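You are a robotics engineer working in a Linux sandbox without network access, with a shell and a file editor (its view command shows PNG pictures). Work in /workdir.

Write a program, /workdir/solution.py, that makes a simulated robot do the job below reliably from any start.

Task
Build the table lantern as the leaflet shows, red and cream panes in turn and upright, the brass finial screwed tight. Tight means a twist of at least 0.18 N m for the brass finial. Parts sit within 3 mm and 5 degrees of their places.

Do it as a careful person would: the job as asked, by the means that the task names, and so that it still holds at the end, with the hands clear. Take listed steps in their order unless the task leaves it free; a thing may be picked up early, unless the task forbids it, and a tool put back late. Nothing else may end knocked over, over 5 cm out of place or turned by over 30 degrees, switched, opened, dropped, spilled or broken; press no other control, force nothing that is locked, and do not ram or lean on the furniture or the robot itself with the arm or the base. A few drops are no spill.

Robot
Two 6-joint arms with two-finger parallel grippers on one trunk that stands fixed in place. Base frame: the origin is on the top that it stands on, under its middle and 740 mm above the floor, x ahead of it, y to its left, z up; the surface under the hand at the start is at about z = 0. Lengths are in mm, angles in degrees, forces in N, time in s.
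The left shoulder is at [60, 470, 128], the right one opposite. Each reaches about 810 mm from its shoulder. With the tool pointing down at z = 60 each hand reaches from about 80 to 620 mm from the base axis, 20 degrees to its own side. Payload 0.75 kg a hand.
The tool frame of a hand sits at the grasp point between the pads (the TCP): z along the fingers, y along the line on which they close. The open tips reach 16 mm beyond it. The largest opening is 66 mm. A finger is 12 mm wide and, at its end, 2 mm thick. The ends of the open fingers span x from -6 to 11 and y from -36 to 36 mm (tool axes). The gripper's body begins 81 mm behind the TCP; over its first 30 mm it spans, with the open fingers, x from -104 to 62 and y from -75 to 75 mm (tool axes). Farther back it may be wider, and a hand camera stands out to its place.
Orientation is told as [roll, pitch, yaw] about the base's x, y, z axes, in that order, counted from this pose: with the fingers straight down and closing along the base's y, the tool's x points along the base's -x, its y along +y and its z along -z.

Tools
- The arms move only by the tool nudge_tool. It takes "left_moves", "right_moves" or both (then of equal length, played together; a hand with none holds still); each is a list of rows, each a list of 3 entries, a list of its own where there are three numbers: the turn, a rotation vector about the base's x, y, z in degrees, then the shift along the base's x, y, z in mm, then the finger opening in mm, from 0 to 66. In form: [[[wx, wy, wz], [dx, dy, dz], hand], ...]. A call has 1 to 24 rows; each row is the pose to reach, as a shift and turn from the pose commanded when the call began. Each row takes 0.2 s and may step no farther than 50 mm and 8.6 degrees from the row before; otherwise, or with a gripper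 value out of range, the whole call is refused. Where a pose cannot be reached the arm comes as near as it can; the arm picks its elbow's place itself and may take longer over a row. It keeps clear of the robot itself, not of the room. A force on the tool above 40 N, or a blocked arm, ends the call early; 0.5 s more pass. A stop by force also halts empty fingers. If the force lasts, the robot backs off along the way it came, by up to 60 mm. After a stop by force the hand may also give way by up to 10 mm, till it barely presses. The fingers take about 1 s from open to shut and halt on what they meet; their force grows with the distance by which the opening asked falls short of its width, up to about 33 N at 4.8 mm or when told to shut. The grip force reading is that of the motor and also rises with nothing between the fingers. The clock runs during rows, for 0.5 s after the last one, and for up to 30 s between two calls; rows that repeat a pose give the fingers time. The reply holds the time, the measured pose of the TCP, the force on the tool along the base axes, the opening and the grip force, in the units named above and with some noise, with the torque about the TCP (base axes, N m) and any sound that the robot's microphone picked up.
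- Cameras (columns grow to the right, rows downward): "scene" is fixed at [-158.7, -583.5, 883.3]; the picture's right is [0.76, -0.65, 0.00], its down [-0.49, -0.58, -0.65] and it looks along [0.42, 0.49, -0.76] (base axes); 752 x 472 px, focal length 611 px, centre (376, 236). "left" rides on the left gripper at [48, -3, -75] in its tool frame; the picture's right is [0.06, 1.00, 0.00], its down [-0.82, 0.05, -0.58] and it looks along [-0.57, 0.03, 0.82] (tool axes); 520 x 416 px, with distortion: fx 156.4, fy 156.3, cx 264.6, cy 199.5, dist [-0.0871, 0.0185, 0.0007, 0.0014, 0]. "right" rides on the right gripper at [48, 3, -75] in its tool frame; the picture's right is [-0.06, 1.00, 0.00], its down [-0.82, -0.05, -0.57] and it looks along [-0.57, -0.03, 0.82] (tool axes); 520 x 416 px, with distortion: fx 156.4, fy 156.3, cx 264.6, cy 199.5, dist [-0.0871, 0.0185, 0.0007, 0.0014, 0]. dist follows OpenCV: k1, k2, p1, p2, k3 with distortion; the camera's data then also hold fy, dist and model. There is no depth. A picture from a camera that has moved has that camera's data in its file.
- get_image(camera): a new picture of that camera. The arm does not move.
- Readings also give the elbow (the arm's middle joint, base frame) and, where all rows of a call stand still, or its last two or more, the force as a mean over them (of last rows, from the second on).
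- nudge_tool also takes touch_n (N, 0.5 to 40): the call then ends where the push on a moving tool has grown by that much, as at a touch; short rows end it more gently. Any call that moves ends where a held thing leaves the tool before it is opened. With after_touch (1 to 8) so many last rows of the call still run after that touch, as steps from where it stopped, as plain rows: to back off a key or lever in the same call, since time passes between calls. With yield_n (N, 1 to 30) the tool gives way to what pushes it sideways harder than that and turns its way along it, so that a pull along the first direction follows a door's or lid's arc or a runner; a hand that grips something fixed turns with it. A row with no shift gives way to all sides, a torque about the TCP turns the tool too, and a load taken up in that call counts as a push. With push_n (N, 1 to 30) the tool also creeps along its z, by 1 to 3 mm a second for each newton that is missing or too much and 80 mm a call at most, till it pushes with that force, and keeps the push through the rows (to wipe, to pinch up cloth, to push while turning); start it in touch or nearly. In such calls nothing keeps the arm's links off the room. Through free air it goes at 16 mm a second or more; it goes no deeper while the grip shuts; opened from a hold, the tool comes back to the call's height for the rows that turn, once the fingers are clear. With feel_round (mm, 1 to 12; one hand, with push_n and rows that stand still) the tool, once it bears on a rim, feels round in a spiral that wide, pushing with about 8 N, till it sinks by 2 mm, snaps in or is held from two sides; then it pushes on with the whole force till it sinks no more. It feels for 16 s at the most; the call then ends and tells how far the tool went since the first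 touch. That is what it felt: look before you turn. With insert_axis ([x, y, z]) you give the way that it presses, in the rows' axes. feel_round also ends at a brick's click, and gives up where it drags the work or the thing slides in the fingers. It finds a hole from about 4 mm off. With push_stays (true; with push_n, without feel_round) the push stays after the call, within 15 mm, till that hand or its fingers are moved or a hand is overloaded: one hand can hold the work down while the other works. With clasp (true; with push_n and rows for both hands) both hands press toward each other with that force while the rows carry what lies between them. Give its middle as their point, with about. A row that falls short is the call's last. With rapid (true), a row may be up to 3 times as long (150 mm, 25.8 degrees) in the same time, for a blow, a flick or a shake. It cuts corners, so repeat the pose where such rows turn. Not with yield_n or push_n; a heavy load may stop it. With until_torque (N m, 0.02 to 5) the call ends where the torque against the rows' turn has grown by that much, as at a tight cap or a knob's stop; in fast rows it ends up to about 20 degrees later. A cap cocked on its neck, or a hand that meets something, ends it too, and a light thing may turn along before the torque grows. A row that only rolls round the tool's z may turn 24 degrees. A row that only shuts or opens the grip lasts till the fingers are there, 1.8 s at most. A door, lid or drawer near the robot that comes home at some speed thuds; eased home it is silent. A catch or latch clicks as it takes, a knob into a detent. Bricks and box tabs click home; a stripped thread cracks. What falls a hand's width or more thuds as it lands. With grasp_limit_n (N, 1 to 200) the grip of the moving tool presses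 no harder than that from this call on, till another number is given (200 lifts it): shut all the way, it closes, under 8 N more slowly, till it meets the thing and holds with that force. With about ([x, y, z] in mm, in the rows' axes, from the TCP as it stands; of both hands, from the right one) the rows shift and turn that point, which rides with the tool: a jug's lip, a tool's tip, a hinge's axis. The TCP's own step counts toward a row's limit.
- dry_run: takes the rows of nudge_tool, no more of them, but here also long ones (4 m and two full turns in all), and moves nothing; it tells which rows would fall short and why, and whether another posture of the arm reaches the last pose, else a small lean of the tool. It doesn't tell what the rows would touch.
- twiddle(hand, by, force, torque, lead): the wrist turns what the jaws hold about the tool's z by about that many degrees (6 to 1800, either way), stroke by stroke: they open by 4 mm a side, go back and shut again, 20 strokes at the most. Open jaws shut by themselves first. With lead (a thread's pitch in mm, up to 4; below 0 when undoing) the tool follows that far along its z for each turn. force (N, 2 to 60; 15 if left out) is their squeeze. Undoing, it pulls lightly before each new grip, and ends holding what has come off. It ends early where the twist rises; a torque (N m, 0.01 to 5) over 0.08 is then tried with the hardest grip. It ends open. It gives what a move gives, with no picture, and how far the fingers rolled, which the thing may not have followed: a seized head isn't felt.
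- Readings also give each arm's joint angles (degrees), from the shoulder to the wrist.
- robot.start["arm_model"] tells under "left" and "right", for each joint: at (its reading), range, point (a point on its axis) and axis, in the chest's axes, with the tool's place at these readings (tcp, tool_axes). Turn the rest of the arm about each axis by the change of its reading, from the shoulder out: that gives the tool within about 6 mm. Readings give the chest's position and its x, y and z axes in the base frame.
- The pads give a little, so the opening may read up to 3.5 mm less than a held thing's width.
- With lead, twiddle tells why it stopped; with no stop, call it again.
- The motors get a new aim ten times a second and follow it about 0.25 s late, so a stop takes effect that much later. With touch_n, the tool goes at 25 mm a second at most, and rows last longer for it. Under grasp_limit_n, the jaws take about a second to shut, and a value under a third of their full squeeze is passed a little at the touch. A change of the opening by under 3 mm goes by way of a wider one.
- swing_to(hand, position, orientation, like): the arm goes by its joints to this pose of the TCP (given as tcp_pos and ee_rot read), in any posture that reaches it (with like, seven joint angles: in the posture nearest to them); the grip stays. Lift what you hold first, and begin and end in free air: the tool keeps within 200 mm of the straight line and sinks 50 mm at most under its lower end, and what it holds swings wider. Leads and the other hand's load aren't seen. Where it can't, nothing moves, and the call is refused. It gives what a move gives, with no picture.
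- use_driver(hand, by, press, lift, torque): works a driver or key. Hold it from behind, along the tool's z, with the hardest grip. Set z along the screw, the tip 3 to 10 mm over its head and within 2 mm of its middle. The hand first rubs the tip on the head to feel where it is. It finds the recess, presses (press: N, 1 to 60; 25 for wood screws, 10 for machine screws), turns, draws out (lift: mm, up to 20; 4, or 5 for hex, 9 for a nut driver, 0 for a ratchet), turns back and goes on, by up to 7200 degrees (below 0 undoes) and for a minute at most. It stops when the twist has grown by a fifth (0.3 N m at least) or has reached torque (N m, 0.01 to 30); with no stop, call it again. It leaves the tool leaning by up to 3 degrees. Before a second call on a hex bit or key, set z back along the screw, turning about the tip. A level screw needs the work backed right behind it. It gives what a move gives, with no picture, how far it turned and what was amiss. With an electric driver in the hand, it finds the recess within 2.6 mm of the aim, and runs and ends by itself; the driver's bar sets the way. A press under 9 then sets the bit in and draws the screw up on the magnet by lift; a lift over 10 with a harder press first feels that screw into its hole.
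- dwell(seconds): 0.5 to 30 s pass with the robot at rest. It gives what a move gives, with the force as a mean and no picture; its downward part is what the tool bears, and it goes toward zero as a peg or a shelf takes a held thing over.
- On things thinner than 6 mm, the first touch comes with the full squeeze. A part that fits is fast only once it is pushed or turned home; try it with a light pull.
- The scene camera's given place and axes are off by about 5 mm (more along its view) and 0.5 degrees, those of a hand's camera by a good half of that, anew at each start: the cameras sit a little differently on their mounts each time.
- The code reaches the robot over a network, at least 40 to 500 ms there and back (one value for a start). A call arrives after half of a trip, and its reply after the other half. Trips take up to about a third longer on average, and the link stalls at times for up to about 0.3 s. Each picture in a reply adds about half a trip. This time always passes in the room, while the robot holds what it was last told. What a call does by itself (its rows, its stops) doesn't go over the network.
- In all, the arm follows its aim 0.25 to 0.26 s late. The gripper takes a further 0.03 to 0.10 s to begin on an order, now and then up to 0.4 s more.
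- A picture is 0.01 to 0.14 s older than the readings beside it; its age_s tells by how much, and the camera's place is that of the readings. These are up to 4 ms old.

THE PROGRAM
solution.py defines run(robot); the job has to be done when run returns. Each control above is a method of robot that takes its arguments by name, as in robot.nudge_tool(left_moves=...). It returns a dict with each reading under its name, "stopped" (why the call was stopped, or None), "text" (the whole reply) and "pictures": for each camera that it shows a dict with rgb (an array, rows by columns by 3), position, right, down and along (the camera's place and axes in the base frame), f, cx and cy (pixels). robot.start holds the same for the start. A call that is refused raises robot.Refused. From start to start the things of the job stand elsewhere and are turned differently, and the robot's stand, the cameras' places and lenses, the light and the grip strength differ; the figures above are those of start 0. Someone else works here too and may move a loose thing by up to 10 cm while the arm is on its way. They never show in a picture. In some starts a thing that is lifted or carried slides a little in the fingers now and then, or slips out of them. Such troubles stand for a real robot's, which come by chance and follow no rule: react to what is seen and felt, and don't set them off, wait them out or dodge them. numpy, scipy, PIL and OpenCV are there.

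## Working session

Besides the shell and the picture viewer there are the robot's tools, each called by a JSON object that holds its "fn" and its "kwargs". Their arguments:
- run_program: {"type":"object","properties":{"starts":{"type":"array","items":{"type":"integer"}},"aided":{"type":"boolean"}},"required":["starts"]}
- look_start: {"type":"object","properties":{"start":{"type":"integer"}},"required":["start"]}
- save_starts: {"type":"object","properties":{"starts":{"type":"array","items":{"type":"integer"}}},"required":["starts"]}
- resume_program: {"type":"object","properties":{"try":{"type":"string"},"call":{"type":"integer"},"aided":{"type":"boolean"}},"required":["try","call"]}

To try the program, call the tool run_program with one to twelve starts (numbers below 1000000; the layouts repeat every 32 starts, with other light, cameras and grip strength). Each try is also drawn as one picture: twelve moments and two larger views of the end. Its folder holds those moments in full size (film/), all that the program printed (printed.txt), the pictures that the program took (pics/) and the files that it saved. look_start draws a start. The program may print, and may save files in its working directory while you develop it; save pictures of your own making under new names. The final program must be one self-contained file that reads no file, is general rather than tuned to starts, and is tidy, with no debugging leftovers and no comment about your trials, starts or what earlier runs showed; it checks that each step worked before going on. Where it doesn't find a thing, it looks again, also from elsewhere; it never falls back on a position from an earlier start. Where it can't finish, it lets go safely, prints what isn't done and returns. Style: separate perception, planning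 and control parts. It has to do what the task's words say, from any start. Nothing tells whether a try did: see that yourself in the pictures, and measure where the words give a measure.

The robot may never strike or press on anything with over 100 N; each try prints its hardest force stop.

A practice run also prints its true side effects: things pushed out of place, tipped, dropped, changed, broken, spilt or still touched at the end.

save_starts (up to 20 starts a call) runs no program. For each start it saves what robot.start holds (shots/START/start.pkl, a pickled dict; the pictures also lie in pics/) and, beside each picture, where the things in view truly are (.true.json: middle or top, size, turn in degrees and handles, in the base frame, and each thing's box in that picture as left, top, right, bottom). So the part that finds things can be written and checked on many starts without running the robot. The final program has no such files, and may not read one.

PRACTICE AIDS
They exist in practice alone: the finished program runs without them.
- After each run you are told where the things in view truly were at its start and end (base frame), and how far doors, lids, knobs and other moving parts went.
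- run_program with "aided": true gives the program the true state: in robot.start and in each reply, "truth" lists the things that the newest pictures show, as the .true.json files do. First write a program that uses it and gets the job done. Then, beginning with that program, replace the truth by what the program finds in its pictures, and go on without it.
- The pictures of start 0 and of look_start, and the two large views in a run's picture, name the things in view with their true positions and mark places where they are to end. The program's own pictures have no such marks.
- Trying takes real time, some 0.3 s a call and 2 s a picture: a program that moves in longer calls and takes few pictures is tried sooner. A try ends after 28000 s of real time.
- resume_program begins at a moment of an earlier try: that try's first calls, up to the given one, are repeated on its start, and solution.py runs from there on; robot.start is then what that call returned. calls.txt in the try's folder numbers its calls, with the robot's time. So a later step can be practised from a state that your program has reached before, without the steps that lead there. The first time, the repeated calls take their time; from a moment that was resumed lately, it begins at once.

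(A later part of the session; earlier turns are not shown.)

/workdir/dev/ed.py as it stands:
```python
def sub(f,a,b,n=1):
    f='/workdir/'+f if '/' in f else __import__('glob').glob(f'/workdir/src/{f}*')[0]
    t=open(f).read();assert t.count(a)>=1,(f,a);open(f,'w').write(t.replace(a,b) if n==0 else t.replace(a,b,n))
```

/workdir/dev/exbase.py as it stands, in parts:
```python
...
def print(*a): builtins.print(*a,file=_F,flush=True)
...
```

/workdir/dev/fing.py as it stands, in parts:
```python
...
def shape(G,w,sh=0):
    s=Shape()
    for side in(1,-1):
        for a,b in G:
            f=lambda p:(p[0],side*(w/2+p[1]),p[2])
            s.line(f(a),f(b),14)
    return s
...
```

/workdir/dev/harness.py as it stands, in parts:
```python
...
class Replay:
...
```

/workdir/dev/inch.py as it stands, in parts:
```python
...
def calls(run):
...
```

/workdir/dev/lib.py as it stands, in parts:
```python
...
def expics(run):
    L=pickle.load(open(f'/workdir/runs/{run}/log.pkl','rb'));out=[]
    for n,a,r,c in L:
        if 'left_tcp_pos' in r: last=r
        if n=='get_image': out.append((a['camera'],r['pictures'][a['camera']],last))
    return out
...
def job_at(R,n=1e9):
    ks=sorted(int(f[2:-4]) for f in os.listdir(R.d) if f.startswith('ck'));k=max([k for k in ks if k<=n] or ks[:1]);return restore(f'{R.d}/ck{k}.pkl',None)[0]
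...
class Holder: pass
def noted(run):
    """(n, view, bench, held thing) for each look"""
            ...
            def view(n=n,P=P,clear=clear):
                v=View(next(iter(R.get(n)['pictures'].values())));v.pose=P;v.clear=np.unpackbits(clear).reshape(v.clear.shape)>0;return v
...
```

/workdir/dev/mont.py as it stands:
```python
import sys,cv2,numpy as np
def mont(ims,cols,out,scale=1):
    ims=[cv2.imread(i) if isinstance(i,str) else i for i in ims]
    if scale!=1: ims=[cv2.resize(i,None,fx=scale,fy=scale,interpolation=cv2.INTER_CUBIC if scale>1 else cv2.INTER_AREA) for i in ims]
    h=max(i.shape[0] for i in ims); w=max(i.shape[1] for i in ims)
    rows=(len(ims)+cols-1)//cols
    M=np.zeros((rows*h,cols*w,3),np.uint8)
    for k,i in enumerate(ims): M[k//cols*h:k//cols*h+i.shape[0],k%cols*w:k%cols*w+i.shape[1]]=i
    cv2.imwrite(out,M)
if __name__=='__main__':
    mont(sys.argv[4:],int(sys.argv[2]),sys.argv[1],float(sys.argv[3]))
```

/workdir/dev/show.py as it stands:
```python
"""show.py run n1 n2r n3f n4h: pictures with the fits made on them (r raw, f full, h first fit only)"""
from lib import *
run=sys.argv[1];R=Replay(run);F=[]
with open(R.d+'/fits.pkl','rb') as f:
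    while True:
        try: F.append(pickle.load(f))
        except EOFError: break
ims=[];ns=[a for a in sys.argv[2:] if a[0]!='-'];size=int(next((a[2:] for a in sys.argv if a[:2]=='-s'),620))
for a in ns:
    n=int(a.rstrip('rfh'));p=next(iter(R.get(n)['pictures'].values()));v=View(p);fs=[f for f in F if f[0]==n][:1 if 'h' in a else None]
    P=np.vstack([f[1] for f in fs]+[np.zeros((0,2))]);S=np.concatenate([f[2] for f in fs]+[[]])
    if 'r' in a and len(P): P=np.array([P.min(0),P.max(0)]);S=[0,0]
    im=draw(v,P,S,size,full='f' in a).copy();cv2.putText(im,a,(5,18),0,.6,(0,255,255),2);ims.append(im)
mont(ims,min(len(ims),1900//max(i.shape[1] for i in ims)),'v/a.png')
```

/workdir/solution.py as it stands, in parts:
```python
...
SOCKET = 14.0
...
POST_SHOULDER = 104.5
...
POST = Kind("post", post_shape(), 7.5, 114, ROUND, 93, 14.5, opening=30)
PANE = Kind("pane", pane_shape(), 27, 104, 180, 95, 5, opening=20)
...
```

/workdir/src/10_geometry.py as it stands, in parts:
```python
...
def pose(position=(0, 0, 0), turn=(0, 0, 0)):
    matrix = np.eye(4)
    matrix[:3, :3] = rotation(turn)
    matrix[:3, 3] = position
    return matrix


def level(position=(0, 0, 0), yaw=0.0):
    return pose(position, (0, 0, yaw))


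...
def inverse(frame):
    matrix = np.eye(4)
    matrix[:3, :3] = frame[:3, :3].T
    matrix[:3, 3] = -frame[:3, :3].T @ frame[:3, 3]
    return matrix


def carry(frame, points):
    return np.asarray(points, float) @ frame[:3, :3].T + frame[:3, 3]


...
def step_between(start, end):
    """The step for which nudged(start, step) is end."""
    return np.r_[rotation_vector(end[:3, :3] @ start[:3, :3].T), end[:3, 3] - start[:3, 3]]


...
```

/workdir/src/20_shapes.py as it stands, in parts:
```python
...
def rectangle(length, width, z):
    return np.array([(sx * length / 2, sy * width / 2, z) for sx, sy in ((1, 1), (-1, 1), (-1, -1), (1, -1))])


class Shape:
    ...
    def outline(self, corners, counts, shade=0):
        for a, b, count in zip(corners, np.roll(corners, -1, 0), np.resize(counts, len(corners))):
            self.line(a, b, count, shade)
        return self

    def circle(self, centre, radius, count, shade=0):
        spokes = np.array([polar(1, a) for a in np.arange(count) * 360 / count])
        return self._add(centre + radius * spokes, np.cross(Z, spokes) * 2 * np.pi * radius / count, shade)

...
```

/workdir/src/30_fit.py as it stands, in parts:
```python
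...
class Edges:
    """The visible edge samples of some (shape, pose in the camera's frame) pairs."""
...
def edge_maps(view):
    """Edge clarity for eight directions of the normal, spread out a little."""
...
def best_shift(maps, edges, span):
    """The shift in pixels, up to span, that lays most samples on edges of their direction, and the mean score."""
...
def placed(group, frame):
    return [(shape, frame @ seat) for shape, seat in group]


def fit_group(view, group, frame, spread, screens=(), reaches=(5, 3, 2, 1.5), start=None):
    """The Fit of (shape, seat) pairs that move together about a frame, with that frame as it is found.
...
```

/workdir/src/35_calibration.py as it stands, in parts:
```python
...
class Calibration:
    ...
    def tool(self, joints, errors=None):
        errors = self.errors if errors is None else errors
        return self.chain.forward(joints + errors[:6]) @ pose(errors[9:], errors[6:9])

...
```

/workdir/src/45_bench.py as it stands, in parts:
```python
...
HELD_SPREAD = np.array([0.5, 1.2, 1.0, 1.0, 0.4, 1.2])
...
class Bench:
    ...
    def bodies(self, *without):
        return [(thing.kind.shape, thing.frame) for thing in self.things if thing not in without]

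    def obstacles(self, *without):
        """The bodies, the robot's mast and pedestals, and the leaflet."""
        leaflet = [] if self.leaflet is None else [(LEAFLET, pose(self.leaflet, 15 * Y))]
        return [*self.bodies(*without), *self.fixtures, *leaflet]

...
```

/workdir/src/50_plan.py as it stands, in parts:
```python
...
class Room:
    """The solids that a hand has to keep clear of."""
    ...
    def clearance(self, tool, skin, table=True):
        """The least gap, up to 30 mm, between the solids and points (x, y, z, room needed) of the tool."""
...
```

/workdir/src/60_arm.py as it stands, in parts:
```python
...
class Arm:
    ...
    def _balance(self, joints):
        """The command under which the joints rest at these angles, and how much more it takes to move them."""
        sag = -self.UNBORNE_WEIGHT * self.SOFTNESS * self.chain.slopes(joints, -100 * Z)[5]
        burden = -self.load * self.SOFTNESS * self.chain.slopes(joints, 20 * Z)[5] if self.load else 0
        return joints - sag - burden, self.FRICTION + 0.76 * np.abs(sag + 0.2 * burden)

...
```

```bash
cd /workdir/dev; cat > path.py <<'E'
from lib import *
from inch import calls
run=sys.argv[1];R=Replay(run);ns=[int(a) for a in sys.argv[2:]];job=job_at(R,ns[0])
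b,held=[(b,h) for n,v,b,h in noted(run) if n<ns[0]][-1]
room=Room(b.obstacles(held));skin=np.pad(carry(held.seat,held.kind.shape.skin),((0,0),(0,1)))
for c in calls(run):
    if c['i'] in ns:
        a=job.arms[c['h']=='right'];a.load=0;q=c['q0']
        for cmd in c['c'][1:]:
            rest,fr=a._balance(q);d=cmd-rest;q=q+np.sign(d)*np.maximum(abs(d)-fr,0);T=a.calibration.tool(q)
            print(c['i'],T[:3,3].round(0),round(room.clearance(T,skin)),end=' | ')
        print('\nend',a.calibration.tool(c['q1'])[:3,3])
E
python path.py 016_start107 372 373; python show.py 016_start107 371h 374h 374rh 354h 356h -s380 2>&1 | tail -1
```

```text
372 [ 208. -177.  165.] 30 | 372 [ 208. -177.  193.] 30 | 372 [ 208. -177.  221.] 30 | 372 [ 208. -177.  236.] 30 | 372 [ 208. -178.  244.] 30 | 372 [ 208. -178.  249.] 30 | 372 [ 213. -154.  248.] 30 | 372 [ 219. -131.  248.] 30 | 372 [ 224. -108.  248.] 25 | 372 [230. -84. 248.] 25 | 372 [235. -62. 248.] 25 | 372 [241. -39. 248.] 27 | 372 [246. -16. 248.] 30 | 
end [246.87 -16.09 247.78]
373 [252.   7. 248.] 26 | 373 [255.  20. 248.] 25 | 373 [257.  27. 248.] 25 | 373 [258.  31. 248.] 25 | 373 [258.  31. 222.] 5 | 373 [258.  31. 196.] 4 | 373 [258.  31. 170.] 7 | 373 [258.  31. 155.] 9 | 373 [258.  31. 147.] 9 | 373 [258.  31. 143.] 10 | 373 [258.  31. 143.] 10 | 373 [258.  31. 143.] 10 | 373 [258.  31. 143.] 10 | 
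end [257.96  30.68 145.78]
```

View /workdir/dev/v/a.png

```text
The path /workdir/dev/v/a.png does not exist. Please provide a valid path.
```

```bash
cd /workdir; sed -i "s#'v/a.png'#'/workdir/v/a.png'#" dev/show.py; python dev/show.py 016_start107 371h 374h 374rh 354h 356h -s420 2>&1 | tail -1; cp v/a.png v/b.png;  python dev/show.py 016_start107 374rf -s800;  cat > dev/stack.py <<'E'
import cv2,numpy as np
a,b=cv2.imread('/workdir/v/b.png'),cv2.imread('/workdir/v/a.png');w=max(a.shape[1],b.shape[1]);cv2.imwrite('/workdir/v/a.png',np.vstack([np.pad(x,((0,0),(0,w-x.shape[1]),(0,0))) for x in(a,b)]))
E
python dev/stack.py
```

```text
(no output)
```

View /workdir/v/a.png

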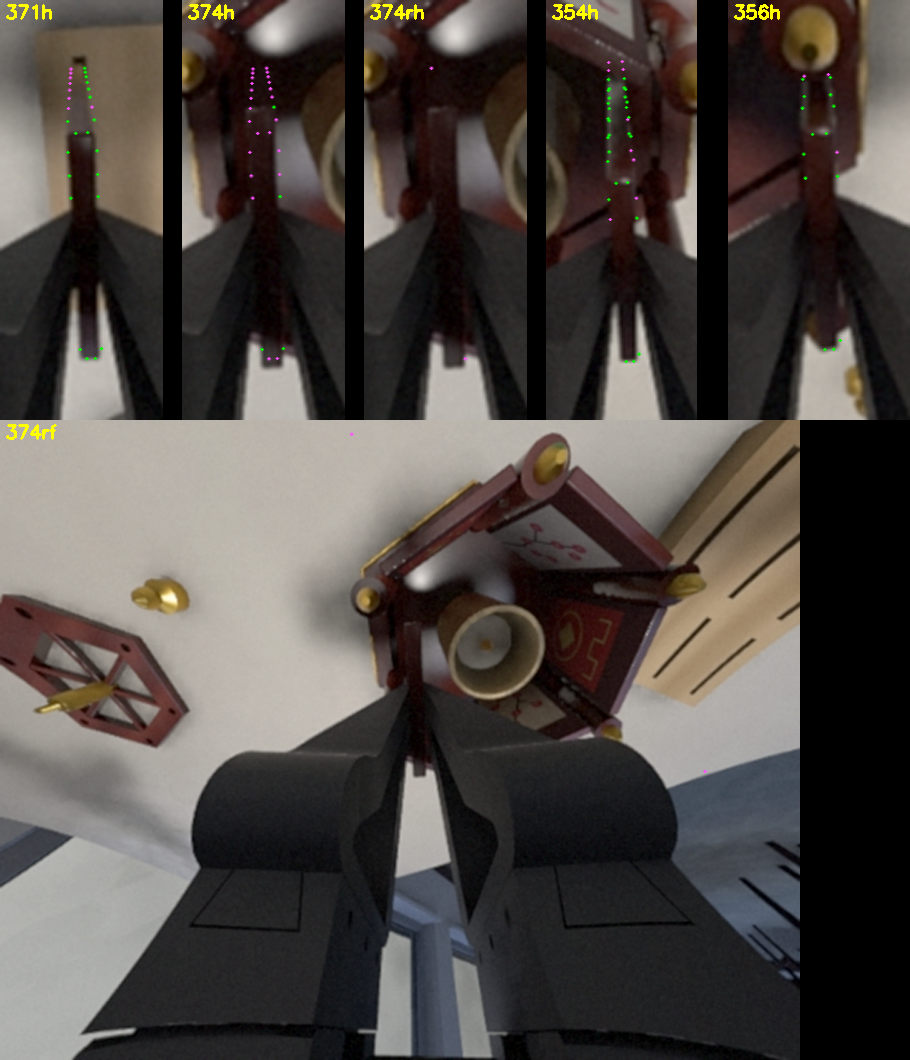

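```bash
cd /workdir/dev; python - <<'E'
from ed import sub
sub('25_','''    shape.circle(POST_SHOULDER * Z, 7.2, 20).circle(SOCKET * Z, 7.2, 18).circle(POST_SHOULDER * Z, 4.1, 12)''','''    shape.circle(POST_SHOULDER * Z, 7.2, 24).circle(POST_SHOULDER * Z, 4.1, 14)''')
sub('25_','outline(rectangle(52.5, 5, 104), [12, 2])','outline(rectangle(52.5, 5, 104), [12, 4])')
E
cat > susp.py <<'E'
from lib import *
out=[]
for d in sorted(glob.glob('/workdir/runs/'+sys.argv[1]+'*')):
  run=d.split('/')[-1];first=None
  for n,v,b,t in noted(run):
    if t is None: first=None
    if t is None or t.kind not in(POST,PANE): continue
    if first is None: first=t.seat;k=0
    k+=1
    t.seat=first;view=v()
    pad, back = t.holder.frame @ level(t.kind.pad), inverse(view.pose)
    group, screens = [(t.kind.shape, inverse(pad) @ t.frame)], b.bodies(t)
    slipped = [pad @ pose(slide * Z, swing * Y) for slide in range(-15, 16, 3) for swing in range(-12, 13, 4)]
    slipped.sort(key=lambda frame: -best_shift(edge_maps(view), Edges(view, placed(group, back @ frame)), 0)[1])
    f0=fit_group(view,group,pad,HELD_SPREAD*(1,.3,1,.4,1,.4),screens,(2,1.5,1.5))
    fs=[fit_group(view,group,f,HELD_SPREAD,screens,(3,2,1.5)) for f in slipped[:2]]
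    f=max(fs,key=lambda f:f.total-.2*f.extent)
    out.append((run[9:],n,t.kind.name,k,f0.quality,f.quality,(f.total-.2*f.extent-f0.total+.2*f0.extent),step_between(np.eye(4),inverse(pad)@f.frame)[[1,3,5]]))
pickle.dump(out,open('/workdir/v/susp.pkl','wb'))
for kind in('post','pane'):
    O=[o for o in out if o[2]==kind];print(kind,len(O),np.percentile([o[6] for o in O],[50,90,97]),np.percentile([o[4] for o in O],[1,5,50]))
    for o in sorted([o for o in O if o[3]<7],key=lambda o:-o[6])[:9]: print('  ',*o[:4],np.array(o[4:7]),o[7])
E
time python susp.py 016
```

```text
post 325 [0.16 1.65 2.89] [0.38 0.44 0.56]
   27 157 post 5 [0.32 0.47 5.89] [ 4.05 -0.37 -0.22]
   106 260 post 5 [0.35 0.53 5.15] [-7.94  0.05 -2.9 ]
   103 190 post 1 [0.55 0.68 4.83] [-4.19 -0.78 -0.05]
   107 231 post 1 [0.59 0.72 4.76] [-4.16 -0.62 -0.24]
   106 176 post 2 [0.5  0.64 4.33] [-3.67 -0.76 -0.24]
   108 244 post 1 [0.45 0.59 4.02] [-3.72 -0.25 -0.31]
   106 258 post 4 [0.41 0.5  3.22] [-7.88  0.13 -2.84]
   102 242 post 1 [0.4  0.51 3.19] [-8.04 -0.25 -2.68]
   105 218 post 3 [0.54 0.64 3.15] [-3.86 -0.71 -0.31]
pane 246 [0.44 3.38 5.23] [0.13 0.3  0.57]
   107 385 pane 4 [0.21 0.56 7.64] [-12.07  -0.14   0.55]
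   107 376 pane 3 [0.23 0.58 7.48] [-11.77   0.71  -0.61]
   105 276 pane 4 [0.55 0.66 7.01] [-7.55 -0.62 -3.02]
   106 355 pane 4 [0.48 0.63 6.46] [11.86  0.17  8.97]
   107 405 pane 6 [0.14 0.42 6.4 ] [-11.82   0.4    0.71]
   101 344 pane 5 [0.51 0.7  6.27] [-12.94  -0.1   -2.79]
   107 374 pane 2 [0.22 0.48 5.51] [-12.07   0.66   6.31]
   27 241 pane 1 [0.41 0.6  5.31] [-12.05   0.87 -15.89]
   106 407 pane 5 [0.09 0.44 5.07] [ -8.49   0.63 -14.8 ]
real	1m27.821s
user	1m15.854s
sys	0m0.795s
```

```bash
cd /workdir; cat > dev/stat.py <<'E'
import re,sys,glob,collections,numpy as np
np.set_printoptions(precision=2,suppress=True,linewidth=200)
S=collections.defaultdict(list)
for f in [f for p in sys.argv[1:] for f in glob.glob(f'/workdir/runs/{p}*/out.txt')]:
    L=open(f).read().split('\n')
    for i,l in enumerate(L):
        num=lambda s:[float(x) for x in re.findall(r'-?\d+\.?\d*',s)]
        m=re.match(r'#\d+ t\d+ SEATED (\D+) \[(.*?)\]',l)
        if m: v=num(m[2]);S['seated z '+m[1]].append(v[5]);S['seated tilt '+m[1]].append(np.hypot(*v[:2]));S['seated xy '+m[1]].append(np.hypot(*v[3:5]))
        m=re.match(r'#\d+ t\d+ LEFT (\D+) \[',l)
        if m and ' own ' in L[i-1]: S['own '+m[1]].append(num(L[i-1].split(m[1])[1])[0])
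        m=re.match(r'#\d+ t\d+ track (\D+) (\d.*)',l)
        if m: S['track '+m[1]].append(num(m[2])[0])
        m=re.match(r'#\d+ t\d+ TAP (\D+) \[.*\[(.*)\]',l)
        if m: S['tap z '+m[1]].append(num(m[2])[5])
        m=re.match(r'#\d+ t\d+ held (\D+) \[(.*?)\].*\[(.*)\]',l)
        if m and m[1] not in('post','pane'): S['held q '+m[1]].append(num(m[2])[0]);S['held move '+m[1]].append(np.abs(num(m[3])).max())
for k in sorted(S): print(f'{k:24}',len(S[k]),np.percentile(S[k],[0,5,50,95,100]))
E
mv dev/stat.py dev/stats.py; python dev/stats.py 016; cat dev/simplan.py | cut -c1-240
```

```text
held move base           18 [0.02 0.05 0.23 5.07 5.1 ]
held move candle         52 [0.01 0.03 0.1  0.86 1.19]
held move crown frame    40 [0.02 0.02 0.08 0.41 0.97]
held move finial         48 [0.02 0.02 0.07 0.77 0.94]
held move roof           41 [0.03 0.04 0.11 0.61 1.8 ]
held move shade          50 [0.02 0.03 0.08 0.39 1.39]
held q base              18 [0.1  0.2  0.77 0.8  0.81]
held q candle            52 [0.25 0.39 0.54 0.61 0.64]
held q crown frame       40 [0.6  0.63 0.69 0.75 0.78]
held q finial            48 [0.37 0.41 0.55 0.65 0.66]
held q roof              41 [0.32 0.51 0.59 0.64 0.64]
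held q shade             50 [0.4  0.5  0.66 0.73 0.78]
own candle               10 [0.63 0.63 0.73 0.8  0.81]
own crown frame          8 [0.66 0.68 0.74 0.8  0.8 ]
own finial               8 [0.34 0.38 0.52 0.61 0.63]
own pane                 48 [0.27 0.33 0.52 0.67 0.71]
own post                 58 [0.38 0.45 0.59 0.68 0.74]
own roof                 8 [0.58 0.59 0.66 0.69 0.69]
own shade                10 [0.64 0.64 0.77 0.83 0.83]
seated tilt candle       10 [0.14 0.16 0.39 0.54 0.59]
seated tilt crown frame  8 [0.16 0.17 0.25 0.38 0.4 ]
seated tilt finial       8 [0.81 0.83 0.94 1.24 1.26]
seated tilt pane         48 [0.09 0.14 0.29 0.49 0.76]
seated tilt post         58 [0.06 0.12 0.38 0.58 0.82]
seated tilt roof         8 [0.28 0.31 0.44 0.62 0.68]
seated tilt shade        10 [0.18 0.19 0.3  0.61 0.71]
seated xy candle         10 [0.06 0.08 0.49 1.59 1.93]
seated xy crown frame    8 [0.18 0.31 0.81 1.66 1.81]
seated xy finial         8 [0.42 0.44 0.62 1.07 1.16]
seated xy pane           48 [0.08 0.22 0.92 1.91 2.25]
seated xy post           58 [0.12 0.22 0.73 2.29 2.46]
seated xy roof           8 [0.1  0.13 1.28 2.21 2.28]
seated xy shade          10 [0.37 0.43 0.93 1.51 1.55]
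seated z candle          10 [0.29 0.33 0.65 1.2  1.2 ]
seated z crown frame     8 [0.29 0.31 0.63 0.93 0.99]
seated z finial          8 [4.72 4.85 5.31 5.43 5.44]
seated z pane            48 [-2.71 -1.82 -0.61  0.38  0.87]
seated z post            58 [-0.45 -0.3   0.61  1.08  1.74]
seated z roof            8 [0.26 0.27 0.57 1.   1.04]
seated z shade           10 [-0.5  -0.44 -0.17  0.1   0.19]
tap z candle             10 [2.75 2.93 4.52 5.23 5.24]
tap z crown frame        8 [3.89 4.08 5.62 7.03 7.11]
tap z finial             8 [4.68 4.84 5.3  6.31 6.71]
tap z pane               54 [ 6.01  7.11  9.7  12.82 14.38]
tap z post               87 [ 4.4   7.13 10.22 14.18 14.33]
tap z roof               9 [2.05 2.14 3.46 5.22 5.36]
tap z shade              10 [1.74 2.06 3.58 4.26 4.41]
track base               769 [0.37 0.48 0.67 0.82 0.87]
track candle             25 [0.3  0.33 0.49 0.56 0.65]
track crown frame        17 [0.1  0.47 0.64 0.71 0.72]
track finial             28 [0.36 0.38 0.49 0.57 0.6 ]
track pane rack          96 [0.48 0.52 0.66 0.71 0.76]
track post rack          120 [0.44 0.48 0.57 0.67 0.74]
track roof               16 [0.56 0.57 0.64 0.67 0.68]
track shade              20 [0.45 0.5  0.58 0.65 0.7 ]
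from lib import *
import lib
LAY=pickle.load(open('dev/lay.pkl','rb'));st=pickle.load(open('shots/0/start.pkl','rb'))
class R: start=st
out=[]
def d(*a):
    if a[0]=='ADD': out.append(f'{a[1][:2]}{a[4][0].upper()}{a[6]:.0f}'+(f'({a[5]:.0f})' if a[5]>5 else ''))
    if a[0]=='SHIFT': out.append(f'>{a[1][:2]}{a[3][0].upper()}{a[5]:.0f}{a[2].astype(int)}')
lib.dbg=d
def mv(s,*t,pace=30):
    r=np.array(s._route(t,pace));lo,hi=s.chain.limits.T
    if (r<lo).any() or (r>hi).any() or np.abs(np.diff(r,axis=0)).max()>20: out.append('LIMIT!')
    s.joints=r[-1];s.width=s.opening
Arm.move=mv;Arm.settle=lambda s,t,*a,**k:mv(s,t);Arm.dip=lambda s,d,p:mv(s,raised(s.tool,-d));lib.truth=lib.checkpoint=Bench.track=lambda *a:None;Arm.look=Arm.relax=lambda s:None;Arm.press=lambda s,f:None
def gr(s,o,force=200): s.opening=s.width=o
Arm.grip=gr;Hands._see=Hands._watch=lambda *a:None
R.twiddle=lambda **k:(_ for _ in ()).throw(Trouble('ok'))
rng=np.random.default_rng(int(sys.argv[3]))
for s in range(int(sys.argv[1]),int(sys.argv[2])):
    t=time.time();j=Job(R);out.clear()
    while True:
        f=rng.uniform((-50,-330),(LAY[s]['base'][0]+230,540));j.bench.things=[];fill(j.bench,LAY[s],f)
        if min(o.kind.shape.gaps(o.frame,np.r_[f,0]) for o in j.bench.loose() if o.kind is not FINIAL)>28 and norm(f)>90 and min(norm(f-[60,y]) for y in(470,-470))>160: break
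    try:
        j.set_out()
        for k in ORDER: j.add(k)
    except Trouble as e: out.append(str(e))
    print(s,f.astype(int),*out,f'{time.time()-t:.0f}s',flush=True)
```

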